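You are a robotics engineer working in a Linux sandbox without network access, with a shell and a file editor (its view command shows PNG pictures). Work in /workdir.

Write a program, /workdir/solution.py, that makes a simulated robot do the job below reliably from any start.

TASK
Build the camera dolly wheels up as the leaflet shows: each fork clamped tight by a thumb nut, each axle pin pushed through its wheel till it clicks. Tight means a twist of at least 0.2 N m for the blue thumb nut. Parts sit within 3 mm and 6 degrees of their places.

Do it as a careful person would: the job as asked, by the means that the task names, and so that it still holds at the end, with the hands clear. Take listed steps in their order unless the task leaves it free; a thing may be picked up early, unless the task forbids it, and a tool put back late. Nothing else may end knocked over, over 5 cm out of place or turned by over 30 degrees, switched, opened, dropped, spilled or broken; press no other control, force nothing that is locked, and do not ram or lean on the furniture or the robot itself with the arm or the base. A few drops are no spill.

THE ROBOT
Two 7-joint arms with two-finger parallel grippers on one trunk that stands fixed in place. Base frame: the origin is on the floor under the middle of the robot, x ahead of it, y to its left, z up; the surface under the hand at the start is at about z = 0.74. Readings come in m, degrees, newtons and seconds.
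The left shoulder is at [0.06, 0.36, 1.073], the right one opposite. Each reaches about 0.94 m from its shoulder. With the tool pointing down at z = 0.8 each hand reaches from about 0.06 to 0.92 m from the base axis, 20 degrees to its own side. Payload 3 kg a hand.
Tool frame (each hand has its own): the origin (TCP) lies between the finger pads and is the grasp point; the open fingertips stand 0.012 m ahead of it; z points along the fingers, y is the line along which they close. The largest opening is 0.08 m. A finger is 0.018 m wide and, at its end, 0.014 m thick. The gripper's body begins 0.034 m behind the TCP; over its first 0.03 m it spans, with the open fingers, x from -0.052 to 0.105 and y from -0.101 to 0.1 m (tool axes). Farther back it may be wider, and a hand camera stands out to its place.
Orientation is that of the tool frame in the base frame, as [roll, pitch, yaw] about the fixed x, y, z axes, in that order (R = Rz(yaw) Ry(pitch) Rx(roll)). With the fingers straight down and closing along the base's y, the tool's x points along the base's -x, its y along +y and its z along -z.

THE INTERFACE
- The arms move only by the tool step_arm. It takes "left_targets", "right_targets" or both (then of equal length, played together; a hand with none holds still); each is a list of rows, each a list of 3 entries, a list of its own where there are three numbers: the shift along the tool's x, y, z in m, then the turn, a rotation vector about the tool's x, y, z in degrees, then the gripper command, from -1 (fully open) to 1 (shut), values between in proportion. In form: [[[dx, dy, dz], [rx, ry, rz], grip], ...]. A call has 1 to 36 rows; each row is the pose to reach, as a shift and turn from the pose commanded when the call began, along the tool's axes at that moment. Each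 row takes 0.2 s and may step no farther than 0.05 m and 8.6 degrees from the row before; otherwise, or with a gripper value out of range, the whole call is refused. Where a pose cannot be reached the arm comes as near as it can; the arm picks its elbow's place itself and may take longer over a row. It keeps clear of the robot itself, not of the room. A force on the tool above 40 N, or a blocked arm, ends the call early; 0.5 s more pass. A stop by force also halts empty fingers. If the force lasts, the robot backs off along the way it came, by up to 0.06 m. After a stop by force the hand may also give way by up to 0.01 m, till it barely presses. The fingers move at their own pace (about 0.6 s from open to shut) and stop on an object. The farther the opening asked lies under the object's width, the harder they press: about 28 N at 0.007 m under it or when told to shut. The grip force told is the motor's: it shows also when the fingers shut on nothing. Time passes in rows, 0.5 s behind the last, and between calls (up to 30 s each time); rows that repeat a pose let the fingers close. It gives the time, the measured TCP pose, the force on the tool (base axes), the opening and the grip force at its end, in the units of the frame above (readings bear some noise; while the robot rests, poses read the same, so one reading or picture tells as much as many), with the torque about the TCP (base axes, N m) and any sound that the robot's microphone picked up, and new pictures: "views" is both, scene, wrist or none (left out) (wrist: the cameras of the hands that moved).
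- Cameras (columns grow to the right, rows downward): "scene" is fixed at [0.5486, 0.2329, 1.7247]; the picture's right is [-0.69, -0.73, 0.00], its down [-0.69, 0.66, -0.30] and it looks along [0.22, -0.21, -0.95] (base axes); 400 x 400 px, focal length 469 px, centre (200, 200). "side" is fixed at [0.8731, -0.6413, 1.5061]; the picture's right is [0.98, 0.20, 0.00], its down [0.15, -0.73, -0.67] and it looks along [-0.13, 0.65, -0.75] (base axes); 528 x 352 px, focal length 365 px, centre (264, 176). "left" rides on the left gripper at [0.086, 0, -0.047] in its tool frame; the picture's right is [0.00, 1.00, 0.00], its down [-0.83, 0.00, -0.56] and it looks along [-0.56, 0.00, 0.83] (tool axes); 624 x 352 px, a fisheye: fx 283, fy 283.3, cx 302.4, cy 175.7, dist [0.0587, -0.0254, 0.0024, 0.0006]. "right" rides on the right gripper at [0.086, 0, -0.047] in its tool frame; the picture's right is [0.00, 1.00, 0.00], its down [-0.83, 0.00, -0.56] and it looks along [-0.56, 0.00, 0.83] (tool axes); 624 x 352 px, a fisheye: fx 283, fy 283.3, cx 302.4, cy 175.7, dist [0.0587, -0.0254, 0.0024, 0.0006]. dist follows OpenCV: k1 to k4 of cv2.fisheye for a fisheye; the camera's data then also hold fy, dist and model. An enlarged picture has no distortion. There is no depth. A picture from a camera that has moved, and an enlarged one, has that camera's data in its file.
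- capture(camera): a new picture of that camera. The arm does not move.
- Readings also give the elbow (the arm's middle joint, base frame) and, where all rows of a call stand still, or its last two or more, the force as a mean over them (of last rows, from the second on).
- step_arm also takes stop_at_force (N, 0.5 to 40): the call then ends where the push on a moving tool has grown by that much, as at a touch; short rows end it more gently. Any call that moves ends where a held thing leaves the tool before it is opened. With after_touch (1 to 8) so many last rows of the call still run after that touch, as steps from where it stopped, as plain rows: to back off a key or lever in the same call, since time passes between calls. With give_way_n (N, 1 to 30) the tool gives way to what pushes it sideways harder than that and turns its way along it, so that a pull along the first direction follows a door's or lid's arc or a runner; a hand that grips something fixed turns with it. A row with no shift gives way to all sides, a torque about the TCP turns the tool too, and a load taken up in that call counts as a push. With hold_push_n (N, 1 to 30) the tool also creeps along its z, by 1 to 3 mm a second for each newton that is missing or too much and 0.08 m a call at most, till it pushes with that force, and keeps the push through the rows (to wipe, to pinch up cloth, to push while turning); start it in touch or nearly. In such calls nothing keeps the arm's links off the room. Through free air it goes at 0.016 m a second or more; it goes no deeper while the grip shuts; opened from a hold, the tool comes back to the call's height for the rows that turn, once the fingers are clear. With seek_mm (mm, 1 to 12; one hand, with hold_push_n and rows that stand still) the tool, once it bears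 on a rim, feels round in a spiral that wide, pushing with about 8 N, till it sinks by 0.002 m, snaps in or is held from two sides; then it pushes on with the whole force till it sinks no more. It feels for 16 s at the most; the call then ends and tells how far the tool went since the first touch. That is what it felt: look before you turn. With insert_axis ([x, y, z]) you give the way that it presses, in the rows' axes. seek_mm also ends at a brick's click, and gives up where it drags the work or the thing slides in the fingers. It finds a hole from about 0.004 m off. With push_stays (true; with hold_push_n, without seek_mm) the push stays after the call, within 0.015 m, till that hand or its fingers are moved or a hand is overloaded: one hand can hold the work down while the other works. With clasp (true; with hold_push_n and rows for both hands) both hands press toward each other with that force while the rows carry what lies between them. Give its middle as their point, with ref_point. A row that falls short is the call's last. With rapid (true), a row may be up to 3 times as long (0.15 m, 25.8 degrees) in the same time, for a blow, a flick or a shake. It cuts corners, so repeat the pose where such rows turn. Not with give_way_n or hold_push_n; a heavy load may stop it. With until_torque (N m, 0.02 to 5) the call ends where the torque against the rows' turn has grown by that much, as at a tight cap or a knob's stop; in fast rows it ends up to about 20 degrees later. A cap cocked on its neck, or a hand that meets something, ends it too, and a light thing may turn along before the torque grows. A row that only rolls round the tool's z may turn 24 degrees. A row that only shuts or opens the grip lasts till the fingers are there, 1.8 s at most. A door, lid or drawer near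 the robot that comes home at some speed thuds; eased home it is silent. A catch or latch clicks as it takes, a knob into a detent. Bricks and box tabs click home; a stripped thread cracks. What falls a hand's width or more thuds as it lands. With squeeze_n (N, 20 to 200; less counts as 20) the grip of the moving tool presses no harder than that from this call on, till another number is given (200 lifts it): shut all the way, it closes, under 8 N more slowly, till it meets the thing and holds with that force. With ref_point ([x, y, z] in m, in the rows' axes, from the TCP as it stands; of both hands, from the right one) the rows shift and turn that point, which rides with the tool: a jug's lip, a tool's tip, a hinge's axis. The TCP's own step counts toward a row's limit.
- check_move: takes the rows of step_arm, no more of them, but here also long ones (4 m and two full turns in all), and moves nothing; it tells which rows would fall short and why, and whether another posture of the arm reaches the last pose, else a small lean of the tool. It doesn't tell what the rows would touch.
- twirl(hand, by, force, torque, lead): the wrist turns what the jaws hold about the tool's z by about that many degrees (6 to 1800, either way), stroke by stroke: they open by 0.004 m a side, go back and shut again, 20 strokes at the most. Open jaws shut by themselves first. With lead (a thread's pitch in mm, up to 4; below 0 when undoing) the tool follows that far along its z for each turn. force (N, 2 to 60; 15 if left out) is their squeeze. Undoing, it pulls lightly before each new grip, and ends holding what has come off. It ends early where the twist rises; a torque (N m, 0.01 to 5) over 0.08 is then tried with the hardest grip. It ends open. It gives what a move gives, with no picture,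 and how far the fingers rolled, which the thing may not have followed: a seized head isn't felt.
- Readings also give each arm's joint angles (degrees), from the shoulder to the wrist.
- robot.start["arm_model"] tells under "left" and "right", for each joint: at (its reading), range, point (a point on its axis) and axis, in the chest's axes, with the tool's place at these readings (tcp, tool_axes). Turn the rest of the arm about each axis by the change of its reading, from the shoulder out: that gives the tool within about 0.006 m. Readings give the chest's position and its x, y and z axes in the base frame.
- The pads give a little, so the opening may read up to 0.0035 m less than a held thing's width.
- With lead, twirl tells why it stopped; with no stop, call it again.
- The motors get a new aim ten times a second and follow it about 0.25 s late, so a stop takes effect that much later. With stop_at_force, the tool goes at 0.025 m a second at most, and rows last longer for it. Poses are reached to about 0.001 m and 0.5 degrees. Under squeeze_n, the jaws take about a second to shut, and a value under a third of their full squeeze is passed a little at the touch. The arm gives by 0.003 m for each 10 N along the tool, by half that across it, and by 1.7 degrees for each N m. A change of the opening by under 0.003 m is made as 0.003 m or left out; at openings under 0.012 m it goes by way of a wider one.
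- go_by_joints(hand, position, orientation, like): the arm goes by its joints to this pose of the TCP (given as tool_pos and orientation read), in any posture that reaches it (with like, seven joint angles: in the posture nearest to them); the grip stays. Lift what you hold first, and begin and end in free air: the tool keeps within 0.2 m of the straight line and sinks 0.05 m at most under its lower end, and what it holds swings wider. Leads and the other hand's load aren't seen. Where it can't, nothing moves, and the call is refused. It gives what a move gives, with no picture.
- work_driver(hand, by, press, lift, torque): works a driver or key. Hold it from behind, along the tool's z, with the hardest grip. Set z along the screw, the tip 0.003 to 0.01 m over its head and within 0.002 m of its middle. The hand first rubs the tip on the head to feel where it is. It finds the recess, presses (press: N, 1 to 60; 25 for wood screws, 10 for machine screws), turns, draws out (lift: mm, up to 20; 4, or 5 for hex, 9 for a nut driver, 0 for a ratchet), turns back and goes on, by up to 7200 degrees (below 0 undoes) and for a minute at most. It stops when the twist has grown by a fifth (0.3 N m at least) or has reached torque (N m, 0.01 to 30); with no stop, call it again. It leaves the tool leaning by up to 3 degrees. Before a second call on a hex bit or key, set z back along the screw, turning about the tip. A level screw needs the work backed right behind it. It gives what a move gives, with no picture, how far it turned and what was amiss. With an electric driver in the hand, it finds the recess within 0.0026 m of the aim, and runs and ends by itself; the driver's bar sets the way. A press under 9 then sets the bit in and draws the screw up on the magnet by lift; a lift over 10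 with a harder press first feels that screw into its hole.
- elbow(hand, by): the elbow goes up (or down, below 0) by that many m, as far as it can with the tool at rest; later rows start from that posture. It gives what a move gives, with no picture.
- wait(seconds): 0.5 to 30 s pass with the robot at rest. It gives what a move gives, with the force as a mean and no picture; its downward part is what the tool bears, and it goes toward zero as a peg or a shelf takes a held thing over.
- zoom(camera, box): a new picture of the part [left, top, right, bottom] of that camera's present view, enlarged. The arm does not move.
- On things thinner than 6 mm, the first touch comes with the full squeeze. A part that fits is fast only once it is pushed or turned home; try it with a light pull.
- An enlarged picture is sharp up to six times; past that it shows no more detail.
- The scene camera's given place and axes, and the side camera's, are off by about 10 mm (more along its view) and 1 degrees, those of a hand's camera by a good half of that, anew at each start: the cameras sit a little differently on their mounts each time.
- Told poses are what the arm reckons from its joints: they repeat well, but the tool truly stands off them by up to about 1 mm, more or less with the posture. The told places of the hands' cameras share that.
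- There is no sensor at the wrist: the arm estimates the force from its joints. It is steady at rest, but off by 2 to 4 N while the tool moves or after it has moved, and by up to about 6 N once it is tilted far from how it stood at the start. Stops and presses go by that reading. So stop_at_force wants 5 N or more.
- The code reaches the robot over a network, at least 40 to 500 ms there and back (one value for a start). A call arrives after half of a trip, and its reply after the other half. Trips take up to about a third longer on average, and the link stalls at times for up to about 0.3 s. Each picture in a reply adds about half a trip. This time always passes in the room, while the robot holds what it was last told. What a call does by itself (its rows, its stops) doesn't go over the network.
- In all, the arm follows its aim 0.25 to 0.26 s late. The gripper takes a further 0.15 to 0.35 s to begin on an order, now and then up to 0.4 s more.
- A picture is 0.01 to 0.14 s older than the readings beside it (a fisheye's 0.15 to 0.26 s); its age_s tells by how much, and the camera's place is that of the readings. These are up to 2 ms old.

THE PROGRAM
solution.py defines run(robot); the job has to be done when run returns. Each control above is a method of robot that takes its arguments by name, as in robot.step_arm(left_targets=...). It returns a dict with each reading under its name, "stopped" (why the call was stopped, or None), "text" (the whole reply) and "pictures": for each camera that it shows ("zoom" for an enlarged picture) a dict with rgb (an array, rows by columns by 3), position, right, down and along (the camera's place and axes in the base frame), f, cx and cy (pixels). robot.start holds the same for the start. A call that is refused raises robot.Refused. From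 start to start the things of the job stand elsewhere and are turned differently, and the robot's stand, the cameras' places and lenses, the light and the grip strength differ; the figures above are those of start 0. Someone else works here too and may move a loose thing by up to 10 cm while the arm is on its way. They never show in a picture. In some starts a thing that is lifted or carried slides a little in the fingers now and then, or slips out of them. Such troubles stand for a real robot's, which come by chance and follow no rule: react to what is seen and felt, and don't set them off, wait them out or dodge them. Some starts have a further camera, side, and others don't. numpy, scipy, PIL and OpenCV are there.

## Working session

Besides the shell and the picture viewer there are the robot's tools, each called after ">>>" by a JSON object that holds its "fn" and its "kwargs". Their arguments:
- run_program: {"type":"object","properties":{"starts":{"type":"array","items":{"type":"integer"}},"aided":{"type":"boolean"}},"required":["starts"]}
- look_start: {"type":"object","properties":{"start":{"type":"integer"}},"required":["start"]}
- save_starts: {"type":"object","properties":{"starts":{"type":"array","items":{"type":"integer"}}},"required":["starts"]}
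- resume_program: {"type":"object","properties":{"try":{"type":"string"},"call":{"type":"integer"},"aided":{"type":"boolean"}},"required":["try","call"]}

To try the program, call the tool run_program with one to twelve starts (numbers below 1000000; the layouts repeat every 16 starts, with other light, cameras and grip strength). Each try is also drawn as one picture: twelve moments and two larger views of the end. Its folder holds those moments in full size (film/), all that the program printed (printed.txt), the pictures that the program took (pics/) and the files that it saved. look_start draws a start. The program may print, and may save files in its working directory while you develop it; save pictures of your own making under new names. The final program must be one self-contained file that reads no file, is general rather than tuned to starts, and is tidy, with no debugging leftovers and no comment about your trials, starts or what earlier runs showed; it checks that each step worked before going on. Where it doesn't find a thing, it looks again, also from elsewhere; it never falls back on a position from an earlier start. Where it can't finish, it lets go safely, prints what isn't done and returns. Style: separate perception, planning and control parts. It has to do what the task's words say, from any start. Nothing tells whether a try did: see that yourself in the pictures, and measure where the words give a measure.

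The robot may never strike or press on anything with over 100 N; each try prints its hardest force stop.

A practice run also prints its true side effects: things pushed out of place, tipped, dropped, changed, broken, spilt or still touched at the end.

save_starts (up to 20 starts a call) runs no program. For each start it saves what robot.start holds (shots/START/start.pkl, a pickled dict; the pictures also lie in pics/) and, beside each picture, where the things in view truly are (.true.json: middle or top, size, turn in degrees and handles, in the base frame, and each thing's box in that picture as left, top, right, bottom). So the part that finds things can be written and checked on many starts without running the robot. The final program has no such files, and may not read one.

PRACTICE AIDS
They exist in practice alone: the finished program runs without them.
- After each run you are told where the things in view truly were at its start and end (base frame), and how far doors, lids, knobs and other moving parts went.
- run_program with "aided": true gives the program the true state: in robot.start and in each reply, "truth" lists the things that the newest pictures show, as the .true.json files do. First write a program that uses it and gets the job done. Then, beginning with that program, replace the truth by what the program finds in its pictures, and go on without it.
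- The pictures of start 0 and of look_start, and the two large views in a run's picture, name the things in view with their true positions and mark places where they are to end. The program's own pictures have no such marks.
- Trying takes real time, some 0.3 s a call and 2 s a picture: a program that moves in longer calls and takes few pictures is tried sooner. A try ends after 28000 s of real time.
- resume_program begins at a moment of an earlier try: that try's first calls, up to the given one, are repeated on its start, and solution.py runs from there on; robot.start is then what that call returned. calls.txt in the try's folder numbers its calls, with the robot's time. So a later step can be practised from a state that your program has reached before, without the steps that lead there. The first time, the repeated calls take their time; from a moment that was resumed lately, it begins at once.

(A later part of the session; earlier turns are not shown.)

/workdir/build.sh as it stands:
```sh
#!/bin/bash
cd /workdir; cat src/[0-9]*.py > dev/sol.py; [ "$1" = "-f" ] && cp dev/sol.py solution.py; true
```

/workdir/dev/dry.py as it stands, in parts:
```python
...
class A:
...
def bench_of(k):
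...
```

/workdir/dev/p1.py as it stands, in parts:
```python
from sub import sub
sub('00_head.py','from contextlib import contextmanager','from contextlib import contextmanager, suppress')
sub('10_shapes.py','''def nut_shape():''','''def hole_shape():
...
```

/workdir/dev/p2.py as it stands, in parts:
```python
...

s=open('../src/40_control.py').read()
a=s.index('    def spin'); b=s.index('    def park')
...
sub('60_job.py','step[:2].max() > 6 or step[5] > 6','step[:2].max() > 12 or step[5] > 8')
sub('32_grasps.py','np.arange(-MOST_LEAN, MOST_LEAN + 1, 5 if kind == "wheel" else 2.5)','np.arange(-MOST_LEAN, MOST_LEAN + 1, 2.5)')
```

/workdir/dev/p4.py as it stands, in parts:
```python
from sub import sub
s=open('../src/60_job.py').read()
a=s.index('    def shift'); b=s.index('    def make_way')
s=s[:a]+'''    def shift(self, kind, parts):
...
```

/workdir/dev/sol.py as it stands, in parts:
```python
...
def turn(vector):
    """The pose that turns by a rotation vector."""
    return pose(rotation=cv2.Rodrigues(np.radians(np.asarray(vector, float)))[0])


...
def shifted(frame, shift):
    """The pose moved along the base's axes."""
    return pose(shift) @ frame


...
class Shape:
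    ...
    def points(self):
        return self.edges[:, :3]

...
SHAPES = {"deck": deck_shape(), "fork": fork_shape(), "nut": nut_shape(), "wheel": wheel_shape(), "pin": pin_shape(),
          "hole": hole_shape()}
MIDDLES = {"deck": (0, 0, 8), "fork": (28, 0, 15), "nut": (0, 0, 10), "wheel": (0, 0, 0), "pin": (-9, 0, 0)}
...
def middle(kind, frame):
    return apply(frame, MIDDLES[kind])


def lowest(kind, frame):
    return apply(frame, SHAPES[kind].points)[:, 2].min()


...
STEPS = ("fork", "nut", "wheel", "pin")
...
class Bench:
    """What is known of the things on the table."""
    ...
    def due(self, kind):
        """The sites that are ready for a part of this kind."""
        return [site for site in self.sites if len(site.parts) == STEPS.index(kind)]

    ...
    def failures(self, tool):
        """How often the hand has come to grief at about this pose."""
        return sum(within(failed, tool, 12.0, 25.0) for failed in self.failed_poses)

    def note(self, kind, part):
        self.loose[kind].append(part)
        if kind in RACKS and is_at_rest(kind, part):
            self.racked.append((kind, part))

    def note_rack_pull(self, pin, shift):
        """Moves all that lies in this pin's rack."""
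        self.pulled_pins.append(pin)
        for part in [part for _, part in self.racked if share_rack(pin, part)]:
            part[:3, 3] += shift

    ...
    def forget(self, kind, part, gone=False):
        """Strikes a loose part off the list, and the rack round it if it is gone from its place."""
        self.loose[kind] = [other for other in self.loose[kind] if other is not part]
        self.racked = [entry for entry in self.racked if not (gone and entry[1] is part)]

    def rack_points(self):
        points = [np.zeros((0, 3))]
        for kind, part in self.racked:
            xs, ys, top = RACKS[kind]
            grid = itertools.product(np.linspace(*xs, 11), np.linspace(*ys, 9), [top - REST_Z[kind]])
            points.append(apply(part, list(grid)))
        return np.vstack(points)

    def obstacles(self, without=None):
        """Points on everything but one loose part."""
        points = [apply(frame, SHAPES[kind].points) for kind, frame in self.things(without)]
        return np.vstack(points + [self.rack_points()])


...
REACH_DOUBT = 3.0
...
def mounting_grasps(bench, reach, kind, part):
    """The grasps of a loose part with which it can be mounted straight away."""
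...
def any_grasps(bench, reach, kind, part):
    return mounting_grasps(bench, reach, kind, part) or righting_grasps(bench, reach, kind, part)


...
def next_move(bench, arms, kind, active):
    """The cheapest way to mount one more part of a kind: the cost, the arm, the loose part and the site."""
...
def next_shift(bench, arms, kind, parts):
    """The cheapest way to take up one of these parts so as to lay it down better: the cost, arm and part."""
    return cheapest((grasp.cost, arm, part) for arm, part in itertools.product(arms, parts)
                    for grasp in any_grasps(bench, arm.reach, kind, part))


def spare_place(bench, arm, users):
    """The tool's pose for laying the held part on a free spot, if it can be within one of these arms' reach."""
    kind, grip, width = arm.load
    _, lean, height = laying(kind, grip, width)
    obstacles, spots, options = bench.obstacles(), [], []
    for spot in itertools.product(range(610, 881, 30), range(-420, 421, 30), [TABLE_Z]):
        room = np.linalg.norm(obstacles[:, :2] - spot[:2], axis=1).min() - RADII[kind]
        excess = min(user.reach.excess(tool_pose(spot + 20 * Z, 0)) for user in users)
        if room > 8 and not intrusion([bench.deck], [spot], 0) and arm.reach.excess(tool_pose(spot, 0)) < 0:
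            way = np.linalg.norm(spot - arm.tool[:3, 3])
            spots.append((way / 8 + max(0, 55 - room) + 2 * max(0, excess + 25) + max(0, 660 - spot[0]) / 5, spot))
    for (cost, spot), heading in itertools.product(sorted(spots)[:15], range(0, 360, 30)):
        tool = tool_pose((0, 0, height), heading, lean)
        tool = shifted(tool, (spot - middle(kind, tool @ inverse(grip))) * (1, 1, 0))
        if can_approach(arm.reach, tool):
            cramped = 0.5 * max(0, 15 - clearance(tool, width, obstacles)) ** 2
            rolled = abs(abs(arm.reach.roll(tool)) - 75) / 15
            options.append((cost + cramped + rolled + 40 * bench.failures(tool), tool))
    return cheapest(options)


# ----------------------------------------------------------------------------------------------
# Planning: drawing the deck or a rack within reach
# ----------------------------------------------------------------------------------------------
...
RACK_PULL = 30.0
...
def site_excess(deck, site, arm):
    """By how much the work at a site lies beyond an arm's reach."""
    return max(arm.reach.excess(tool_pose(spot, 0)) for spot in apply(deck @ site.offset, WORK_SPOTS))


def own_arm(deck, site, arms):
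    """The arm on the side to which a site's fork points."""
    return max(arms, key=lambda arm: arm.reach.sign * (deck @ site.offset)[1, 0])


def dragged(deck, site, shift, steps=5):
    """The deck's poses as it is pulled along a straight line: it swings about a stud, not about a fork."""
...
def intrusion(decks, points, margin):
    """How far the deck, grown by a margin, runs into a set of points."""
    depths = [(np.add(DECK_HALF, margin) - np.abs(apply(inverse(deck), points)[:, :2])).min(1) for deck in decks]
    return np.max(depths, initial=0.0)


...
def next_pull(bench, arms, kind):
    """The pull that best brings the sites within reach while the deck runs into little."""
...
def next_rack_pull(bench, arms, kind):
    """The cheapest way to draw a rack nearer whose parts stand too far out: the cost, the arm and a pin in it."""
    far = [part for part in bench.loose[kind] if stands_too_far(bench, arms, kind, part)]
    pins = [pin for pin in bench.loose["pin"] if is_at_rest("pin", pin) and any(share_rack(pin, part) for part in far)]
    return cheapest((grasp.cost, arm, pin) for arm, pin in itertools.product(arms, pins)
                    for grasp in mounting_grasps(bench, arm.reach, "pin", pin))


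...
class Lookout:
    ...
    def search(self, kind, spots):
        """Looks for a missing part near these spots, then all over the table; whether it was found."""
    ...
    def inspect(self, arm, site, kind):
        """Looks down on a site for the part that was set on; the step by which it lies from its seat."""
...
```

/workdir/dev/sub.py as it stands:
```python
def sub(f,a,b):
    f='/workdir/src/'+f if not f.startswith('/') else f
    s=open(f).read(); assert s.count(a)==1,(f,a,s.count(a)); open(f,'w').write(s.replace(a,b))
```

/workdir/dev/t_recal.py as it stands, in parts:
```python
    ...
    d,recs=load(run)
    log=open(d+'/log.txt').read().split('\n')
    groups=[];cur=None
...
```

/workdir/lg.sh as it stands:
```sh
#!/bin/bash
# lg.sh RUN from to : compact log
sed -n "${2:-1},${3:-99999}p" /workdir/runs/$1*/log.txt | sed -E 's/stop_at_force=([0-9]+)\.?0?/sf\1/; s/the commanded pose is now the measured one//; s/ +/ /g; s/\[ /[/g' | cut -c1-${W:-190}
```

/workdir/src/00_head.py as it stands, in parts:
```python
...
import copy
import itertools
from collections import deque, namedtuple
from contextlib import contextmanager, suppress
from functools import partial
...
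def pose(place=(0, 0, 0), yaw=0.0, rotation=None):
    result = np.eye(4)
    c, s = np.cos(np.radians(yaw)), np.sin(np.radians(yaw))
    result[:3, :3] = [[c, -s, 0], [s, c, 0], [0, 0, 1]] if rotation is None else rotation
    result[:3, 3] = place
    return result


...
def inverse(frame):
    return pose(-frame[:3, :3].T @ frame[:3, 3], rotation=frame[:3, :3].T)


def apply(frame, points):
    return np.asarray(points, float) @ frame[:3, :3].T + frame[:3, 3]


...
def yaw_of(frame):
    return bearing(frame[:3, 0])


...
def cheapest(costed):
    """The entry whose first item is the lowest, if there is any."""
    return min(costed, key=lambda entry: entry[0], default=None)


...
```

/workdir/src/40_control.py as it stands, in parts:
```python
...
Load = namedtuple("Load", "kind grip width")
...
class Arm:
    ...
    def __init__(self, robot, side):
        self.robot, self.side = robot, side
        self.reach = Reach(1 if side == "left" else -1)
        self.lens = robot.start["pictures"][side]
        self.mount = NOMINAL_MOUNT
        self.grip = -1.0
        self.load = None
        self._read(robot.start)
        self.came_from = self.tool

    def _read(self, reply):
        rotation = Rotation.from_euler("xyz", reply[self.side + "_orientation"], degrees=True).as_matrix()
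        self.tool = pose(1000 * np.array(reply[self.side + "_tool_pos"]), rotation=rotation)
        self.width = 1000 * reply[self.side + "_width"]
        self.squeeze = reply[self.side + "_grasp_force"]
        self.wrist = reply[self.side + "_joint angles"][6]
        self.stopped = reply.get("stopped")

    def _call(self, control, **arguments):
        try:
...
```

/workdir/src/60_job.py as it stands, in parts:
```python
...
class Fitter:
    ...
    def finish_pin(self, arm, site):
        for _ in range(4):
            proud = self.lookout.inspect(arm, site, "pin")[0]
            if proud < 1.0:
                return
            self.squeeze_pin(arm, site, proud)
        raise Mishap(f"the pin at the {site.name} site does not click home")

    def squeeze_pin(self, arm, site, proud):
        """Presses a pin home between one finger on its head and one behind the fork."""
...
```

```bash
cd /workdir/dev; python3 - <<'E'
from sub import sub
sub('40_control.py','''        self.load = None
        self._read(robot.start)
''','''        self.load = None
        self.clicks = 0
        self._read(robot.start)
''')
sub('40_control.py','''        self.stopped = reply.get("stopped")
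''','''        self.stopped = reply.get("stopped")
        self.clicks += bool(re.search("heard:.*(snap|click)", reply.get("text", "")))
''')
sub('00_head.py','''import itertools
''','''import itertools
import re
''')
sub('60_job.py','''        for _ in range(4):
            proud = self.lookout.inspect(arm, site, "pin")[0]
            if proud < 1.0:
                return
            self.squeeze_pin(arm, site, proud)
''','''        """Presses the pin on till its click has been heard and its head is seen against the fork."""
        clicks = arm.clicks
        for rounds in range(4):
            proud = self.lookout.inspect(arm, site, "pin")[0]
            if proud < 1.0 and (arm.clicks > clicks or rounds > 1):
                if arm.clicks == clicks:
                    print(f"The pin at the {site.name} site is as far in as it goes; its click was not heard.")
                return
            self.squeeze_pin(arm, site, proud)
''')
E
cd ..; ./build.sh; cd dev; cat > t_syn2.py <<'E'
"""Dry run of the planner on layouts mixed from the known ones."""
from dry import *
B=[bench_of(k) for k in range(16)]
def jitter(rng,T,d=8,a=5): 
    p=T[:3,3]*(1,1,0); return pose(p+(*rng.uniform(-d,d,2),0),rng.uniform(-a,a))@pose(-p)
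def mixed(rng):
    b=Bench(); D=B[rng.integers(16)].deck; b.deck=jitter(rng,D)@D
    flat=lambda k,f:apply(f,SHAPES[k].points[::3])[:,:2]
    def free(pts):
        if intrusion([b.deck],np.c_[pts,np.zeros(len(pts))],6)>0: return False
        o=b.obstacles()[:,:2]; return np.linalg.norm(o[:,None]-pts,axis=2).min()>10
    for sign in(1,-1):
        for _ in range(200):
            src=B[rng.integers(16)]; items=[(k,p) for k,p in src.racked if p[1,3]*sign>0]; J=jitter(rng,items[0][1])
            t=Bench(); t.racked=[(k,J@p) for k,p in items]
            if free(t.rack_points()[::3,:2]): break
        else: return None
        for k,p in t.racked: b.note(k,p)
    for kind in('fork','nut'):
        for slot in range(4):
            for _ in range(200):
                p=B[rng.integers(16)].loose[kind][slot]; p=jitter(rng,p)@p
                if free(flat(kind,p)): break
            else: return None
            b.note(kind,p)
    return b
def play(b):
    arms=[A('left'),A('right')]; act=arms[1]; out=[]
    def shift(kind,parts):
        plan=next_shift(b,arms,kind,parts)
        if not plan: out.append('NOGRASP'); return False
        _,arm,part=plan; g=cheapest(any_grasps(b,arm.reach,kind,part)); b.forget(kind,part)
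        arm.load=Load(kind,g.grip,g.width); arm.tool=g.tool
        pl=spare_place(b,arm,[own_arm(b.deck,s,arms) for s in b.sites if kind not in s.parts] or [arm]); arm.load=None
        if not pl: out.append('NOROOM'); return False
        new=pl[1]@inverse(g.grip); b.note(kind,new); out.append('SHIFT:%s%s->%s'%(kind[0],part[:2,3].round(),new[:2,3].round())); return True
    for _ in range(32):
        kind=next(filter(b.due,STEPS),None)
        if not kind: return True,out
        if plan:=next_rack_pull(b,arms,kind):
            pin=plan[2]; b.note_rack_pull(pin,-RACK_PULL*np.sign(pin[0,1])*pin[:3,1]); out.append('RACK')
        elif m:=next_move(b,arms,kind,act):
            c,act,part,site=m; b.forget(kind,part); site.parts.append(kind); out.append(kind[0])
        elif min(site_excess(b.deck,s,own_arm(b.deck,s,arms)) for s in b.due(kind))>-2*REACH_DOUBT:
            p=next_pull(b,arms,kind)
            if not p: out.append('NOPULL'); break
            if p.in_the_way:
                if not shift(p.in_the_way[0][0],[p.in_the_way[0][1]]): break
                continue
            decks=dragged(b.deck,p.site,p.shift); b.deck=decks[-1]
            dep=max([intrusion(decks,apply(f,SHAPES[o].points),0) for o in('fork','nut') for f in b.loose[o]],default=0)
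            out.append('PULL(%d,%d/%d hit%d rack%d)'%(*b.deck[:2,3],yaw_of(b.deck),dep,intrusion(decks,b.rack_points(),0)))
        else:
            awk=[p for p in b.loose[kind] if not any(mounting_grasps(b,a.reach,kind,p) for a in arms)]
            if not shift(kind,awk or b.loose[kind]): break
    return False,out
if __name__=='__main__':
    for seed in range(int(sys.argv[1]),int(sys.argv[2])):
        b=mixed(np.random.default_rng(seed))
        if b:
            d=b.deck.copy(); ok,out=play(b); print(seed,'OK' if ok else 'FAIL','%d,%d/%d'%(*d[:2,3],yaw_of(d)),' '.join(out),flush=True)
E
(timeout 550 python3 t_syn2.py 0 60 > ../o1.txt 2>&1 &) ; timeout 550 python3 t_syn2.py 100 160 > ../o2.txt 2>&1; sleep 5; cat ../o1.txt ../o2.txt | cut -c1-230
```

```text
0 OK 759,-20/85 f f PULL(696,-20/95 hit0 rack0) f f n n n n w w w w p p p p
1 OK 795,-29/90 f f PULL(721,-20/77 hit0 rack0) f SHIFT:f[616.  94.]->[646. 434.] PULL(683,-35/87 hit0 rack0) f n n n n w w w w p p p p
2 OK 759,-7/85 f f PULL(696,-8/96 hit0 rack0) f f n n n n w w w w p p p p
3 OK 807,-60/105 f f PULL(690,-30/110 hit0 rack0) f f n n n n w w w w p p p p
4 OK 759,-24/83 f f f PULL(696,-24/94 hit0 rack0) f n n n n w w w w p p p p
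5 OK 789,-66/91 f f PULL(696,-14/95 hit0 rack0) f f n n n n w w w w p p p p
6 OK 785,-26/84 f f PULL(699,-13/96 hit0 rack0) f f n n n n w w w w p p p p
7 OK 780,-2/95 f f PULL(670,-38/83 hit0 rack0) f f n n n n w w w w p p p p
8 OK 766,-34/90 f f PULL(695,-73/109 hit0 rack0) f f n n n n w w w w p p p p
9 OK 815,-30/120 f PULL(770,-13/108 hit0 rack0) f f PULL(695,15/88 hit0 rack0) f n n n n w w w w p p p p
10 OK 807,-59/101 f f PULL(692,-47/111 hit0 rack0) f f n n n n w w w w p p p p
11 OK 781,-17/86 f f PULL(696,-14/99 hit0 rack0) f f n n n n w w w w p p p p
12 OK 799,-3/103 f f PULL(671,-44/86 hit0 rack0) f f n n n n w w w w p p p p
13 OK 800,-8/71 f f PULL(730,-14/66 hit0 rack0) f PULL(668,-57/86 hit0 rack0) f n n n n w w w w p p p p
14 OK 779,-15/94 f f PULL(711,32/73 hit0 rack0) f f n n n n w w w w p p p p
15 OK 800,-15/69 f f PULL(681,-28/95 hit0 rack0) f f n n n n w w w w p p p p
16 OK 803,-1/69 f f PULL(687,-34/97 hit2 rack0) f f n n n n w w w w p p p p
17 OK 753,-31/86 f f f PULL(692,-51/100 hit0 rack0) f n n n n w w w w p p p p
18 OK 798,-16/69 f f PULL(680,-39/96 hit0 rack0) f f n n n n w w w w p p p p
19 OK 798,-2/102 f f PULL(670,-42/86 hit0 rack0) f f n n n n w w w w p p p p
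20 OK 794,-19/74 f f PULL(692,-13/92 hit0 rack0) f f n n n n w w w w p p p p
21 OK 810,-67/81 f f PULL(707,-82/102 hit0 rack0) f f n n n PULL(683,-70/102 hit0 rack0) n w w w w p p p p
22 OK 807,-71/106 f f PULL(685,-3/103 hit0 rack0) f f n n n n w w w w p p p p
23 FAIL 803,-53/65 f f PULL(720,-49/59 hit0 rack0) f PULL(670,-9/67 hit0 rack0) SHIFT:f[ 645. -186.]->[ 610. -152.] SHIFT:f[ 610. -152.]->[ 610. -152.] SHIFT:f[ 610. -152.]->[ 610. -152.] SHIFT:f[ 610. -152.]->[ 610. -152.] SHIFT:
24 OK 817,-30/118 f f PULL(708,-68/98 hit0 rack0) f f n n n PULL(684,-56/98 hit0 rack0) n w w w w p p p p
25 OK 797,0/69 f f PULL(690,-24/95 hit0 rack0) f f n n n n w w w w p p p p
26 OK 758,-19/92 f f PULL(698,-59/109 hit0 rack0) f f n n n n w w w w RACK p p p p
27 OK 798,-54/67 f f f PULL(669,-54/93 hit0 rack0) f n n n n w w w w p p p p
28 OK 791,-62/89 f f PULL(700,-20/95 hit0 rack0) f f n n n n w w w w p p p p
29 OK 795,-12/71 f f PULL(695,-17/92 hit0 rack0) f f n n n n w w w w p p p p
30 OK 764,-23/93 f f PULL(677,-31/107 hit0 rack0) f f n n n n w w w w p p p p
31 OK 798,7/70 f f PULL(690,-16/95 hit0 rack0) f f n n n n w w w w p p p p
32 OK 796,-14/72 f f PULL(696,-20/92 hit0 rack0) f f n n n n w w w w p p p p
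33 OK 796,-6/71 f f PULL(737,-20/69 hit0 rack0) f PULL(665,-82/94 hit0 rack0) f n n n n w w w w RACK p p p p
34 OK 771,-21/94 f f PULL(674,-35/81 hit0 rack0) f f n n n n w w w w p p p p
35 OK 765,-10/97 f f PULL(677,-43/88 hit0 rack0) f f n n n n w w w w p p p p
36 OK 817,-25/117 f f PULL(678,-47/90 hit0 rack0) f f n n n n w w w w p p p p
37 OK 784,-25/93 f f PULL(713,2/75 hit0 rack0) f SHIFT:f[612. 113.]->[646. 374.] PULL(686,-13/84 hit0 rack0) f n n n n w w w w p p p p
38 OK 782,-16/105 f f PULL(678,-43/89 hit0 rack0) f f n n n n w w w w RACK p p p p
39 OK 774,-12/96 f f SHIFT:f[636. 119.]->[646. 434.] PULL(667,49/97 hit0 rack0) f f n n n n w w w w p p p p
40 OK 808,12/66 f f PULL(706,-45/96 hit0 rack0) f f n n n PULL(694,-33/96 hit0 rack0) n w w w w p p p p
41 OK 789,-72/97 f f PULL(692,-2/95 hit0 rack0) f f n n n n w w w w p p p p
42 OK 765,-11/94 f f PULL(689,-30/108 hit0 rack0) f f n n n n w w w w p p p p
43 OK 797,-2/74 f f PULL(699,-28/97 hit0 rack0) f f n n n n w w w w p p p p
44 OK 781,-68/98 f f PULL(697,-20/99 hit0 rack0) f f n n n n w w w w p p p p
45 OK 795,-8/77 f f PULL(692,-2/95 hit0 rack0) f f n n n n w w w w p p p p
46 OK 798,1/72 f f PULL(681,-41/101 hit0 rack0) f f n n n n w w w w p p p p
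47 OK 770,-17/89 f f PULL(695,-16/100 hit0 rack0) f f n n n n w w w w p p p p
48 OK 783,-18/92 f f PULL(686,-35/109 hit0 rack0) f f n n n n w w w w p p p p
49 OK 802,-49/70 f f PULL(680,-30/91 hit0 rack0) f f n n n n w w w w p p p p
50 OK 817,-64/109 f f PULL(686,-25/111 hit0 rack0) f f n n n n w w w w p p p p
51 OK 815,-35/115 f f PULL(677,-36/86 hit0 rack0) f f n n n n w w w w p p p p
52 OK 775,-6/93 f f PULL(713,3/80 hit0 rack0) f f n n n PULL(689,3/80 hit0 rack0) n w w w w p p p p
53 OK 815,-67/109 f f PULL(682,-9/107 hit0 rack0) f f n n n n w w w w p p p p
54 OK 809,-77/86 f f PULL(689,-60/101 hit0 rack0) f f n n n n w w w w p p p p
55 OK 779,-11/95 f f PULL(682,-37/113 hit0 rack0) f f n n n n w w w w p p p p
56 OK 762,2/85 f f PULL(695,-55/107 hit0 rack0) f f n n n n w w w w p p p p
57 OK 765,-11/91 f f PULL(693,-49/109 hit0 rack0) f f n n n n w w w w p p p p
58 OK 811,0/68 f f PULL(714,-34/68 hit0 rack0) f SHIFT:f[635. 113.]->[646. 404.] PULL(667,-37/79 hit0 rack0) f n n n n w w w w p p p p
59 OK 817,-71/103 f f PULL(686,-20/106 hit0 rack0) f f n n n n w w w w p p p p
100 OK 813,-68/100 f f PULL(698,-46/108 hit0 rack0) f f n n n n RACK w w w w p p p p
101 OK 806,-66/86 f f PULL(695,-30/97 hit0 rack0) f f n n n n w w w w p p p p
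102 OK 789,-18/83 f f PULL(694,-14/99 hit0 rack0) f f n n n n w w w w p p p p
103 OK 800,0/74 f f SHIFT:f[697. 111.]->[626. 144.] PULL(731,-6/69 hit3 rack0) f SHIFT:f[626. 144.]->[610. 178.] PULL(677,-40/86 hit0 rack0) SHIFT:f[610. 178.]->[694. 346.] f n n n n w w w w p p p p
104 OK 762,-36/84 f f f PULL(689,-45/98 hit0 rack0) f n n n n w w w w p p p p
105 OK 816,-77/86 f f PULL(708,-61/100 hit0 rack0) f f n n n PULL(684,-61/100 hit0 rack0) n w w w w p p p p
106 OK 797,-1/70 f f PULL(738,-15/68 hit0 rack0) f PULL(667,-77/93 hit0 rack0) f n n n n w w w w p p p p
107 OK 765,-16/95 f f PULL(679,-29/83 hit0 rack0) f f n n n n w w w w p p p p
108 FAIL 803,-54/67 f f PULL(721,-50/61 hit0 rack0) f PULL(668,12/67 hit0 rack0) SHIFT:f[ 670. -199.]->[ 610. -152.] SHIFT:f[ 610. -152.]->[ 610. -152.] SHIFT:f[ 610. -152.]->[ 610. -152.] SHIFT:f[ 610. -152.]->[ 610. -152.] SHIFT
109 OK 810,9/69 f f PULL(693,-14/96 hit0 rack0) f f n n n n w w w w p p p p
110 OK 792,4/107 f f PULL(735,-8/115 hit0 rack0) f PULL(672,24/96 hit0 rack0) f n n n n w w w w p p p p
111 OK 782,-23/87 f f PULL(697,-21/100 hit0 rack0) f f n n n n w w w w p p p p
112 OK 792,-15/99 f f PULL(675,-32/82 hit0 rack0) f f n n n n w w w w p p p p
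113 OK 803,-76/87 f f PULL(699,-11/91 hit0 rack0) f f n n n n w w w w p p p p
114 OK 776,-20/93 f f PULL(687,-8/103 hit0 rack0) f f n n n n w w w w p p p p
115 OK 786,-66/97 f f PULL(693,-26/100 hit0 rack0) f f n n n n w w w w p p p p
116 OK 793,-12/108 f f PULL(692,-18/89 hit0 rack0) f f n n n n w w w w p p p p
117 OK 776,-17/89 f f PULL(715,12/74 hit0 rack0) f SHIFT:f[622. 102.]->[706. 374.] PULL(688,-4/82 hit0 rack0) f n n n n w w w w p p p p
118 OK 826,-35/115 f PULL(763,5/109 hit0 rack0) f f PULL(694,-5/96 hit0 rack0) f n n n n w w w w p p p p
119 OK 822,-26/114 f f PULL(682,-48/88 hit0 rack0) f f n n n n w w w w p p p p
120 OK 762,-8/84 f f PULL(691,-28/100 hit0 rack0) f f n n n n w w w w p p p p
121 OK 805,-65/86 f f PULL(694,-30/97 hit0 rack0) f f n n n n w w w w p p p p
122 OK 757,-14/87 f f PULL(694,-15/97 hit0 rack0) f f n n n n w w w w p p p p
123 OK 793,-52/65 f f f PULL(676,-55/90 hit0 rack0) f n n n n w w w w p p p p
124 OK 799,-5/76 f f PULL(699,-20/97 hit0 rack0) f f n n n n w w w w p p p p
125 OK 787,-25/82 f f PULL(693,-21/98 hit0 rack0) f f n n n n w w w w p p p p
126 OK 816,-77/90 f f PULL(701,-23/97 hit0 rack0) f f n n n n w w w w p p p p
127 OK 800,1/75 f f PULL(693,-52/104 hit0 rack0) f f n n n n w w w w p p p p
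128 OK 758,-33/87 f f PULL(692,-13/94 hit0 rack0) f f n n n n w w w w p p p p
129 FAIL 800,11/74 f f PULL(709,15/91 hit0 rack0) f SHIFT:f[ 617. -187.]->[ 610. -152.] SHIFT:f[ 610. -152.]->[ 610. -152.] SHIFT:f[ 610. -152.]->[ 610. -152.] SHIFT:f[ 610. -152.]->[ 610. -152.] SHIFT:f[ 610. -152.]->[ 610. -152.
130 OK 752,-35/87 f f f PULL(688,-35/97 hit0 rack0) f n n n n RACK w w w w p p p p
131 OK 789,-23/82 f f PULL(698,-49/102 hit0 rack0) f f n n n n w w w w p p p p
132 OK 767,-9/93 f f PULL(668,-43/84 hit0 rack0) f f n n n n w w w w p p p p
133 FAIL 805,2/71 f f PULL(711,-54/99 hit5 rack0) f PULL(691,6/89 hit0 rack0) SHIFT:f[ 599. -179.]->[ 610. -152.] SHIFT:f[ 610. -152.]->[ 610. -152.] SHIFT:f[ 610. -152.]->[ 610. -152.] SHIFT:f[ 610. -152.]->[ 610. -152.] SHIFT:f[
134 OK 812,-64/107 f f PULL(672,-72/120 hit0 rack0) f f n n n n w w w w p p p p
135 OK 784,-17/90 f f PULL(686,-14/104 hit0 rack0) f f n n n n w w w w p p p p
136 OK 767,-13/96 f f PULL(681,-25/84 hit0 rack0) f f n n n n w w w w p p p p
137 OK 784,-25/87 f f PULL(697,-12/98 hit0 rack0) f f n n n n w w w w p p p p
138 OK 789,-66/98 f f PULL(695,-26/101 hit0 rack0) f f n n n n w w w w p p p p
139 OK 789,-29/81 f f PULL(696,-35/98 hit0 rack0) f f n n n n w w w w p p p p
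140 OK 786,-63/91 f f PULL(696,-31/98 hit1 rack0) f f n n n n w w w w p p p p
141 OK 826,-39/114 f f PULL(688,-40/86 hit0 rack0) f f n n n n w w w w p p p p
142 OK 794,-45/73 f f PULL(681,-27/92 hit0 rack0) f f n n n n w w w w p p p p
143 OK 802,-12/75 f f PULL(691,-26/98 hit0 rack0) f f n n n n w w w w p p p p
144 OK 762,-8/78 f f f PULL(687,-66/103 hit0 rack0) f n n n n w w w w p p p p
145 OK 801,10/68 f f PULL(696,-24/95 hit0 rack0) f f n n n n w w w w p p p p
146 OK 793,-14/72 f f PULL(686,-58/100 hit0 rack0) f f n n n n w w w w p p p p
147 OK 805,-45/69 f f PULL(683,-26/91 hit0 rack0) f f n n n n w w w w p p p p
148 OK 766,-13/94 f f PULL(679,-21/107 hit0 rack0) f f n n n n w w w w p p p p
149 OK 805,-75/88 f f PULL(692,-29/97 hit0 rack0) f f n n n n w w w w p p p p
150 OK 811,9/69 f f PULL(695,-23/97 hit0 rack0) f f n n n n w w w w p p p p
151 OK 756,-28/89 f f PULL(701,-10/95 hit0 rack0) f f n n n n w w w w RACK p p p p
152 OK 781,-74/94 f f PULL(691,-62/104 hit0 rack0) f f n n n n w w w w p p p p
153 OK 759,-38/91 f f PULL(693,-29/99 hit0 rack0) f f n n n n w w w w p p p p
154 OK 811,-75/82 f f PULL(688,-17/93 hit0 rack0) f f n n n n w w w w p p p p
155 OK 771,-19/94 f f PULL(696,-38/108 hit0 rack0) f f n n n n w w w w p p p p
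156 OK 766,-13/93 f f PULL(691,-32/107 hit0 rack0) f f n n n n w w w w p p p p
157 OK 806,-49/65 f f PULL(724,-45/59 hit0 rack0) f PULL(665,-15/70 hit0 rack0) SHIFT:f[ 590. -186.]->[624. 156.] f n n n n w w w w p p p p
158 OK 823,-30/118 f PULL(778,-14/106 hit0 rack0) f PULL(686,-28/90 hit0 rack0) f f n n n n w w w w p p p p
159 OK 796,-15/71 f f PULL(696,-20/92 hit0 rack0) f f n n n n w w w w p p p p
```

```bash
cd /workdir/dev; python3 - <<'E'
from sub import sub
sub('32_grasps.py','''            options.append((cost + cramped + rolled + 40 * bench.failures(tool), tool))
    return cheapest(options)
''','''            options.append((cost + cramped + rolled + 40 * bench.failures(tool), tool))
    options.sort(key=lambda option: option[0])
    handy = (option for option in options
             if any(mounting_grasps(bench, user.reach, kind, option[1] @ inverse(grip)) for user in users))
    return next(handy, cheapest(options))
''')
sub('32_grasps.py','''    """The tool's pose for laying the held part on a free spot, if it can be within one of these arms' reach."""
''','''    """The cost and the tool's pose of laying the held part on a free spot, best where one of the users can take it."""
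''')
E
cd ..; ./build.sh; awk 'length>120' dev/sol.py; cd dev; for s in 23 108 129 133 103 157; do timeout 200 python3 t_syn2.py $s $((s+1)) | cut -c1-260; done
```

```text
23 OK 803,-53/65 f f PULL(720,-49/59 hit0 rack0) f PULL(670,-9/67 hit0 rack0) SHIFT:f[ 645. -186.]->[ 624. -156.] f n n n n w w w w p p p p
108 OK 803,-54/67 f f PULL(721,-50/61 hit0 rack0) f PULL(668,12/67 hit0 rack0) SHIFT:f[ 670. -199.]->[ 624. -156.] f n n n n w w w w p p p p
129 OK 800,11/74 f f PULL(709,15/91 hit0 rack0) f SHIFT:f[ 617. -187.]->[ 624. -156.] f n n n PULL(697,3/91 hit0 rack0) n w w w w p p p p
133 OK 805,2/71 f f PULL(711,-54/99 hit5 rack0) f PULL(691,6/89 hit0 rack0) SHIFT:f[ 599. -179.]->[ 624. -156.] f n n n n w w w w p p p p
103 OK 800,0/74 f f SHIFT:f[697. 111.]->[626. 144.] PULL(731,-6/69 hit3 rack0) f SHIFT:f[626. 144.]->[610. 178.] PULL(677,-40/86 hit0 rack0) SHIFT:f[610. 178.]->[694. 346.] f n n n n w w w w p p p p
157 OK 806,-49/65 f f PULL(724,-45/59 hit0 rack0) f PULL(665,-15/70 hit0 rack0) SHIFT:f[ 590. -186.]->[624. 156.] f n n n n w w w w p p p p
```

```bash
cd /workdir/dev; cat > t_syn3.py <<'E'
"""Dry run with one loose part moved by up to 10 cm when its kind is due."""
from t_syn2 import *
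import t_syn2
def play_moved(b,rng,kind):
    nm=t_syn2.next_move; st=dict(n=rng.integers(4),done=False,note='')
    def hook(bench,arms,k,act):
        m=nm(bench,arms,k,act)
        if m and k==kind and not st['done']:
            st['n']-=1
            if st['n']<0:
                st['done']=True; part=m[2]; bench.forget(k,part)
                o=bench.obstacles()[:,:2]
                for _ in range(300):
                    a=rng.uniform(0,2*np.pi); d=rng.uniform(40,100); c=middle(k,part); c[:2]+=d*np.array([np.cos(a),np.sin(a)])
                    R=pose(yaw=yaw_of(part)+rng.uniform(-60,60))
                    if k=='pin': R=R@turn((0,-7,0))
                    new=R@pose(np.negative(MIDDLES[k])); new=shifted(new,(c[0],c[1],740-lowest(k,new)))
                    pts=apply(new,SHAPES[k].points[::3])
                    if c[0]>585 and c[0]<920 and intrusion([bench.deck],pts,6)<=0 and np.linalg.norm(o[:,None]-pts[:,:2],axis=2).min()>10: break
                else: new=part
                bench.note(k,new); st['note']='%s->%s/%d'%(k,middle(k,new)[:2].round(),yaw_of(new))
                return nm(bench,arms,k,act)
        return m
    t_syn2.next_move=hook
    try: ok,out=play(b)
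    finally: t_syn2.next_move=nm
    return ok,st['note'],out
for seed in range(int(sys.argv[1]),int(sys.argv[2])):
    rng=np.random.default_rng(seed); b=mixed(rng)
    if b:
        t=time.time(); ok,note,out=play_moved(b,rng,STEPS[seed%4]); print(seed,'OK' if ok else 'FAIL','%.0fs'%(time.time()-t),note,' '.join(out),flush=True)
E
(timeout 560 python3 t_syn3.py 200 280 > ../o1.txt 2>&1 &) ; timeout 560 python3 t_syn3.py 300 380 > ../o2.txt 2>&1; sleep 5; cat ../o1.txt ../o2.txt | wc -l;  cat ../o1.txt ../o2.txt | grep -E "FAIL|SHIFT|Error" | cut -c1-250
```

```text
160
200 FAIL 2s fork->[588. 202.]/87 f f PULL(697,-43/56 hit0 rack0) f NOPULL
214 OK 5s wheel->[ 898. -161.]/163 f f PULL(685,-26/90 hit0 rack0) f f n n n n w w w SHIFT:w[ 898. -161.]->[ 670. -390.] w p p p p
218 FAIL 5s wheel->[917. 175.]/136 f f PULL(690,-20/91 hit0 rack0) f f n n n n w w w NOGRASP
219 OK 7s pin->[820. 181.]/140 f f SHIFT:f[630. 106.]->[624. 156.] PULL(676,8/104 hit0 rack0) f f n n n n w w w w p p p SHIFT:p[813. 187.]->[674. 248.] p
220 OK 4s fork->[ 696. -308.]/-33 f f PULL(687,-20/110 hit0 rack0) f SHIFT:f[ 673. -292.]->[ 714. -246.] f n n n n w w w w p p p p
226 OK 5s wheel->[ 919. -386.]/161 f f PULL(696,-10/96 hit0 rack0) f f n n n n w w w SHIFT:w[ 919. -386.]->[ 670. -420.] w p p p p
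238 OK 5s wheel->[ 896. -219.]/144 f f PULL(701,-48/104 hit0 rack0) f f n n n n w w w SHIFT:w[ 896. -219.]->[ 640. -300.] w p p p p
242 OK 6s wheel->[ 899. -348.]/167 f f PULL(692,-42/98 hit0 rack0) f f n n n n w w w SHIFT:w[ 899. -348.]->[ 820. -420.] w p p p p
243 FAIL 4s pin->[910. 294.]/101 f f PULL(692,-60/106 hit0 rack0) f f n n n n w w w w p p p NOGRASP
249 OK 6s nut->[645. 197.]/-8 f f PULL(726,7/70 hit0 rack0) f SHIFT:f[608.  94.]->[646. 404.] PULL(687,13/78 hit0 rack0) f n n n n w w w w p p p p
250 OK 6s wheel->[ 906. -196.]/49 f f PULL(726,-33/119 hit0 rack0) f PULL(676,25/100 hit0 rack0) f n n n n w w w SHIFT:w[ 906. -196.]->[ 730. -180.] w p p p p
257 OK 5s nut->[752. 181.]/-3 f f PULL(665,-81/123 hit0 rack0) f SHIFT:f[693. 119.]->[596. 174.] f n n n n w w w w p p p p
258 FAIL 5s wheel->[918. 134.]/114 f f PULL(693,-4/93 hit3 rack0) f f n n n n w w w NOGRASP
262 OK 6s wheel->[867. 117.]/156 f f PULL(695,-26/100 hit0 rack0) f f n n n n w w w SHIFT:w[867. 117.]->[670. 180.] w p p p p
263 OK 5s pin->[ 783. -195.]/-132 f f PULL(694,-40/104 hit0 rack0) f f n n n n w w w w p p p SHIFT:p[ 777. -202.]->[ 644. -278.] p
264 OK 11s fork->[602.  20.]/71 f f PULL(715,12/74 hit0 rack0) f SHIFT:f[622. 107.]->[646. 404.] PULL(688,-4/82 hit0 rack0) f n n n n w w w w p p p p
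266 OK 6s wheel->[910. 308.]/32 f f PULL(696,28/82 hit0 rack0) f f n n n n w w w SHIFT:w[910. 308.]->[790. 390.] w p p p p
268 OK 6s fork->[626. -33.]/78 f f SHIFT:f[ 629. -175.]->[ 596. -204.] PULL(708,-60/105 hit5 rack0) f f n n n n w w w w p p p p
274 OK 10s wheel->[ 864. -235.]/14 f f PULL(694,-49/103 hit0 rack0) f f n n n n w w w SHIFT:w[ 864. -235.]->[ 700. -420.] w p p p p
278 FAIL 4s wheel->[914. 165.]/144 f f PULL(693,-43/99 hit0 rack0) f f n n n n w w w NOGRASP
279 OK 6s pin->[834. 144.]/167 f f PULL(681,-33/86 hit0 rack0) f f n n n n w w w w p p p SHIFT:p[825. 146.]->[644. 218.] p
307 OK 6s pin->[ 831. -230.]/-111 f f PULL(680,-39/89 hit0 rack0) f f n n n n w w w w p p p SHIFT:p[ 828. -238.]->[ 644. -278.] p
308 OK 8s fork->[589. 191.]/-75 f f PULL(728,-11/74 hit0 rack0) f SHIFT:f[640. 115.]->[624. 174.] PULL(675,-64/94 hit0 rack0) f n n n n w w w w p p p p
311 OK 7s pin->[ 713. -387.]/-40 f f PULL(716,0/76 hit0 rack0) f SHIFT:f[618. 104.]->[624. 276.] PULL(680,-25/88 hit0 rack0) f n n n n w w w w p p p p
321 OK 6s nut->[734. 330.]/-62 f PULL(717,-93/137 hit0 rack0) f f PULL(665,-72/122 hit0 rack0) SHIFT:f[625. 126.]->[596. 174.] f n n n n w w w w p p p p
323 OK 6s pin->[ 750. -201.]/-91 f f PULL(695,-34/108 hit0 rack0) f f n n n n w w w w p p p SHIFT:p[ 750. -210.]->[ 644. -338.] p
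338 OK 9s wheel->[ 811. -363.]/65 f f SHIFT:f[650. -57.]->[624. -24.] PULL(738,-39/75 hit0 rack0) f PULL(682,11/78 hit0 rack0) SHIFT:f[ 622. -174.]->[ 596. -204.] f n n n n w w w w p p p p
343 OK 5s pin->[ 843. -188.]/-163 f f f PULL(675,-33/87 hit0 rack0) f n n n n w w w w p p p SHIFT:p[ 835. -191.]->[ 662. -356.] p
346 OK 5s wheel->[857. 104.]/132 f f PULL(689,-14/93 hit0 rack0) f f n n n n w w w SHIFT:w[857. 104.]->[670. 210.] w p p p p
347 OK 5s pin->[815. 133.]/125 f f PULL(695,-21/96 hit0 rack0) f f n n n n w w w w p p p SHIFT:p[810. 140.]->[752. 356.] p
360 OK 7s fork->[739. 453.]/-51 f f PULL(708,-15/68 hit0 rack0) f SHIFT:f[610.  99.]->[676. 404.] PULL(672,-31/78 hit0 rack0) f n n n n w w w w p p p p
366 FAIL 2s  f f PULL(675,-17/52 hit0 rack0) f NOPULL
```

```bash
cd /workdir; for f in runs/*/log.txt; do awk -v f=$f '/== (mount|seize|shift) /{last=$0} /no longer where|slipped from/{print f; print "   " last; print "   " $0; want=1} want&&/detect_stray/{ds=$0} want&&/-> search True/{print "   " substr(ds,1,110); want=0}' $f; done | sed -E 's/ +/ /g; s/\[ /[/g' | cut -c1-130 | paste - - - - 2>/dev/null | cut -c1-330 | sed -E 's/runs\///; s/\/log.txt//; s/[0-9.]+ #[0-9]+ //g' | tail -50
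```

```text
016_start16	 	 !! fetch a fork is no longer where it was	runs/016_start16/log.txt
 	 !! advance a fork is no longer where it was	016_start16	 
 !! fetch a nut is no longer where it was	016_start16	 	 !! advance a nut is no longer where it was
017_start35	 == mount right nut [605.1 -288.7 740. ] far right	 !! bring a nut slipped from the fingers	 detect_stray p42 nut 7.7s 0.82[647.9 -217.8 750. ]/0/t0 0.80[645.9 -218.8 751.9]/-12/t1
017_start35	 == mount left nut [698.2 160. 740. ] far left	 !! bring a nut slipped from the fingers	 detect_stray p49 nut 3.0s 0.66[697.8 160.9 750. ]/0/t0 0.66[698.9 159. 746.5]/95/t2
017_start45	 == mount left wheel [761.5 329.7 765.5] far left	 !! mount a wheel slipped from the fingers	 detect_stray p59 wheel 3.9s 0.26[785.7 309.7 771. ]/166/t0 0.87[796.8 305.3 748.9]/167/t88
028_start34	 == mount left wheel [861.4 267.5 771. ] far left	 !! bring a wheel slipped from the fingers	 detect_stray p78 wheel 8.3s 0.29[838.2 271.7 771. ]/62/t0 0.83[837.9 273. 770.5]/76/t89
028_start37	 == mount right pin [812. -289.7 755.5] far right	 !! mount a pin is no longer where it was	 detect_stray p88 pin 10.5s 0.62[812.1 233.9 755.5]/68/t0 0.58[819.6 246.1 753.2]/-149/t28 0.43[769
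028_start38	 == mount right fork [601.6 -178.4 740. ] far right	 !! mount a fork slipped from the fingers	 detect_stray p24 fork 4.0s 0.78[609.6 -205.6 755. ]/-72/t0 0.18[647.5 -238.5 755. ]/0/t0
028_start38	 == mount right nut [671.3 -344.5 740. ] near right	 !! bring a nut slipped from the fingers	 detect_stray p46 nut 6.5s 0.52[633. -261.1 750. ]/0/t0 0.70[633.2 -260.6 749.7]/-131/t175
033_start39	 == mount left fork [635. 110.3 740. ] far left	 !! mount a fork is no longer where it was	 detect_stray p25 fork 4.2s 0.75[654.7 132.5 755. ]/102/t0 0.06[645.4 185.9 755. ]/-78/t0
033_start39	 == mount left wheel [903.4 167.9 771. ] near left	 !! bring a wheel slipped from the fingers	 detect_stray p56 wheel 6.0s 0.34[851.9 113.1 771. ]/149/t0 0.85[855.2 109.8 748.9]/125/t88
033_start39	 == mount left wheel [665.3 209.8 763.1] near left	 !! mount a wheel slipped from the fingers	 detect_stray p65 wheel 4.9s 0.26[684. 213.3 771. ]/157/t0 0.84[687. 209.3 748.8]/162/t88
033_start40	 == mount right wheel [835.7 -256. 771. ] near right	 !! bring a wheel slipped from the fingers	 detect_stray p53 wheel 7.4s 0.27[757.8 -239.1 771. ]/13/t0 0.77[757.7 -236.8 756.8]/-112/t88
033_start41	 == mount right fork [587.7 -74.5 740. ] near right	 !! mount a fork is no longer where it was	 detect_stray p25 fork 5.6s 0.75[676.5 -118.7 755. ]/-54/t0 0.20[549.6 -248. 755. ]/-77/t0
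033_start41	 == mount left nut [590.9 261.3 740. ] near left	 !! mount a nut slipped from the fingers	 detect_stray p47 nut 4.0s 0.77[590. 260.9 750. ]/0/t0 0.75[590.1 260.9 749.8]/-155/t1
035_start44	 == seize left fork [619.9 -1.4 740. ] 	 !! seize a fork is no longer where it was	 detect_stray p26 fork 4.2s 0.84[590.7 -15.4 755. ]/114/t0 0.14[568. 33.6 755. ]/-64/t0
035_start44	 == seize right pin [757.2 -310.4 772.3] 	 !! seize a pin is no longer where it was	 detect_stray p85 pin 4.9s 0.47[816.8 -321.4 755.5]/-69/t0 0.59[822.7 -322.1 752.1]/-77/t2 0.41
035_start55	 == seize right nut [638.8 -287.6 740. ] 	 !! seize a nut is no longer where it was	 detect_stray p32 nut 12.4s 0.83[576.2 -327.4 750. ]/0/t0 0.75[665.3 -199.2 750. ]/0/t0 0.80[5
035_start55	 == seize left nut [733.2 162.6 740. ] 	 !! mount a nut slipped from the fingers	 detect_stray p44 nut 7.4s 0.75[733. 161.7 750. ]/0/t0 0.71[732.8 162.1 750.8]/143/t0
035_start55	 == seize left wheel [902.5 171.7 771. ] 	 !! mount a wheel slipped from the fingers	 detect_stray p65 wheel 7.4s 0.91[905.3 170.3 771.1]/66/t0 0.33[937.3 157.5 771. ]/66/t0 0.89[904.2
```

```bash
cd /workdir; n=$(grep -n "757.2 -310.4" runs/035_start44/log.txt | head -1 | cut -d: -f1); W=200 ./lg.sh 035_start44 $((n-8)) $((n+40)); grep -E "detect p[0-9]+ (pin|wheel)" runs/035_start44/log.txt | cut -c1-220
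```

```text
1303.0 #642 l 2 [717.9 55.2 796.1] hd-174/0 F [-0.6 -0.2 1. ] Tz -0.14 w57.2/0 j7 -137.4 
1304.4 #643 l 4 [718. 51.8 836.2] hd-174/0 F [0. 0.4 1.2] Tz -0.22 w57.2/0 j7 -137.8 
1305.5 #644 l 2 [735. 23.9 843.2] hd-174/0 F [0. -0.4 0.8] Tz -0.01 w57.2/0 j7 -137.8 
1305.5 #645 relocate p82 fork 0.80 [3.3 -0.4 0.1 0. 0. 0. ] at [724.7 -8.4 748.1] 96.2 
1305.5 #645 along_its_way p82 pin 0.94 [-0.1 0.2 -0.1 -0. 0. 0.1]
1305.5 #645 ==== advance [4, 4, 4, 3] deck [670.4 -64.6] 96.2
1305.5 #645 == make_way pin
1305.5 #645 == shift pin 
1305.5 #645 == seize right pin [757.2 -310.4 772.3] 
1313.8 #646 l 20 [551.1 347.2 951.8] hd-24/0 F [-0.2 -0.9 1.5] Tz -0.06 w57.2/0 j7 -22.7 
1315.5 #647 l 4 [521.4 400.7 960.4] hd-0/0 F [-0.2 -0.9 0.6] Tz -0.09 w57.2/0 j7 -5.3 
1320.2 #648 r 20 [762.3 -340.9 833.3] hd116/36 F [-2.7 2. 1.8] Tz -0.36 w28.4/0 j7 -130.0 
1320.2 #649 relocate p83 pin 0.21 [-0.5 -4.1 1.7 -10. -8.4 -5.4] at [761.4 -309.1 772.8] 117.1 col0
1320.2 #649 !! seize a pin is no longer where it was
1320.2 #649 == free_hand
1320.2 #649 == find_deck
1324.3 #650 r 13 [639. -135.8 965.3] hd65/5 F [-0.9 1.1 0.9] Tz 0.12 w79.9/0 j7 -36.8 
1324.3 #651 detect p84 deck 9.9s 0.21[673.1 -63.3 748. ]/96/t0
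1324.3 #651 ==== advance [4, 4, 4, 3] deck [673.1 -63.3] 96.4
1324.3 #651 == search pin 
1338.0 #652 r 14 [678.3 -331.3 896.8] hd-30/0 F [-1.2 1. -0.1] Tz 0.16 w79.9/0 j7 30.7 
1338.0 #653 detect_stray p85 pin 4.9s 0.47[816.8 -321.4 755.5]/-69/t0 0.59[822.7 -322.1 752.1]/-77/t2 0.41[790.1 -327.9 780.9]/177/t48
1338.0 #653 -> search True
1338.0 #653 ==== advance [4, 4, 4, 3] deck [673.1 -63.3] 96.4
1338.0 #653 == mount right pin [824.6 -330.9 752.5] far right
1338.0 #653 == seize right pin [824.6 -330.9 752.5] 
1347.8 #654 r 20 [814.7 -339. 822.7] hd103/11 F [-0.7 0.6 1.7] Tz 0.18 w28.1/0 j7 -88.1 
1347.8 #655 relocate p86 pin 0.90 [-0.1 -4.2 4.5 0.1 1.9 3.6] at [820.5 -331.4 757.1] -74.2 col1
1350.0 #656 r 3 [820.7 -340.5 791.9] hd106/2 F [-1.2 1. 0.6] Tz -0.05 w28.1/0 j7 -95.2 
1352.4 #657 r 9 sf8 [823.1 -340.1 763.3] hd106/3 F [-0.2 0.7 1.5] Tz 0.14 w28.1/0 j7 -94.9 
1353.9 #658 r 2 [823.1 -340.1 763.2] hd106/3 F [0.1 0.8 1.6] Tz 0.13 w14.8/31 j7 -94.9 
1355.3 #659 r 4 [822.7 -339.6 794.8] hd106/3 F [-1.5 1.2 1.7] Tz 0.09 w14.8/30 j7 -94.9 
1355.3 #659 == place_pin right far right
1355.3 #659 == bring right far right
1358.4 #660 r 12 [743.3 -149.8 834.8] hd96/0 F [0.3 -0.5 1. ] Tz 0.09 w14.8/30 j7 -69.4 
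1358.4 #661 held_pose p87 pin 0.77 [-0. -0.1 -1.4 -0. 1.4 0.2] at [742.2 -140.7 827.4] -83.4 col1
1358.4 #661 relocate p87 fork 0.75 [1.1 0.9 -0. -0. 0. 1.9] at [739.4 -107.2 748. ] -81.7 
1361.4 #662 r 7 [758. -231.5 787.5] hd98/1 F [-0.9 -0.2 1.8] Tz 0.15 w14.8/30 j7 -75.8 
1362.4 #663 r 2 [757. -223.6 787.6] hd98/1 F [-1. -1.2 0.9] Tz 0.11 w14.8/30 j7 -75.9 
1364.7 #664 r 8 sf15 [753. -202. 788.] hd98/2 F [0.4 -5.4 0.5] Tz 0.04 w14.8/29 j7 -73.2 
1364.7 #664 == pin_has_entered right far right
1364.7 #665 along_its_way p88 hole 0.79 [0.3 0. 0. -0. -0. 0.1]
1364.7 #665 -> pin_has_entered True
1366.9 #666 r 2 [753. -202. 788.] hd98/1 F [-0.3 -1.2 0.4] Tz 0.05 w24.5/0 j7 -73.3 
1368.4 #667 r 4 [752.4 -198.7 828. ] hd98/1 F [-0.6 0.7 0.7] Tz 0.21 w24.5/0 j7 -73.6 
1368.4 #667 == finish_pin right far right
1371.8 #668 r 14 [759.6 -139.7 842.7] hd-171/0 F [-0.3 -1.1 0.4] Tz 0.16 w24.5/0 j7 -155.0 
1371.8 #669 relocate p89 fork 0.89 [-0.5 0. 0. -0. -0. -0.1] at [739.4 -106.7 748. ] -81.7 
1371.8 #669 along_its_way p89 pin 0.91 [15.7 -0.2 -0.1 0. -0. -0.2]
  89.8 #31 detect p1 wheel 2.1s 0.92[850.3 293.  771. ]/94/t0 0.66[854.3 241.9 771. ]/89/t0
  89.8 #31 detect p2 wheel 0.0s 
  89.8 #31 detect p8 wheel 2.2s 0.63[ 876.5 -274.1  771. ]/110/t0 0.55[ 888.8 -325.3  771. ]/100/t0
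  89.8 #31 detect p9 wheel 1.7s 
  89.8 #31 detect p1 pin 2.0s 0.86[785.  265.8 755.5]/93/t0 0.81[742.9 262.7 755.5]/94/t0
  89.8 #31 detect p2 pin 0.0s 
  89.8 #31 detect p8 pin 1.2s 0.73[ 778.5 -332.9  755.5]/-74/t0
  89.8 #31 detect p9 pin 0.0s 
```

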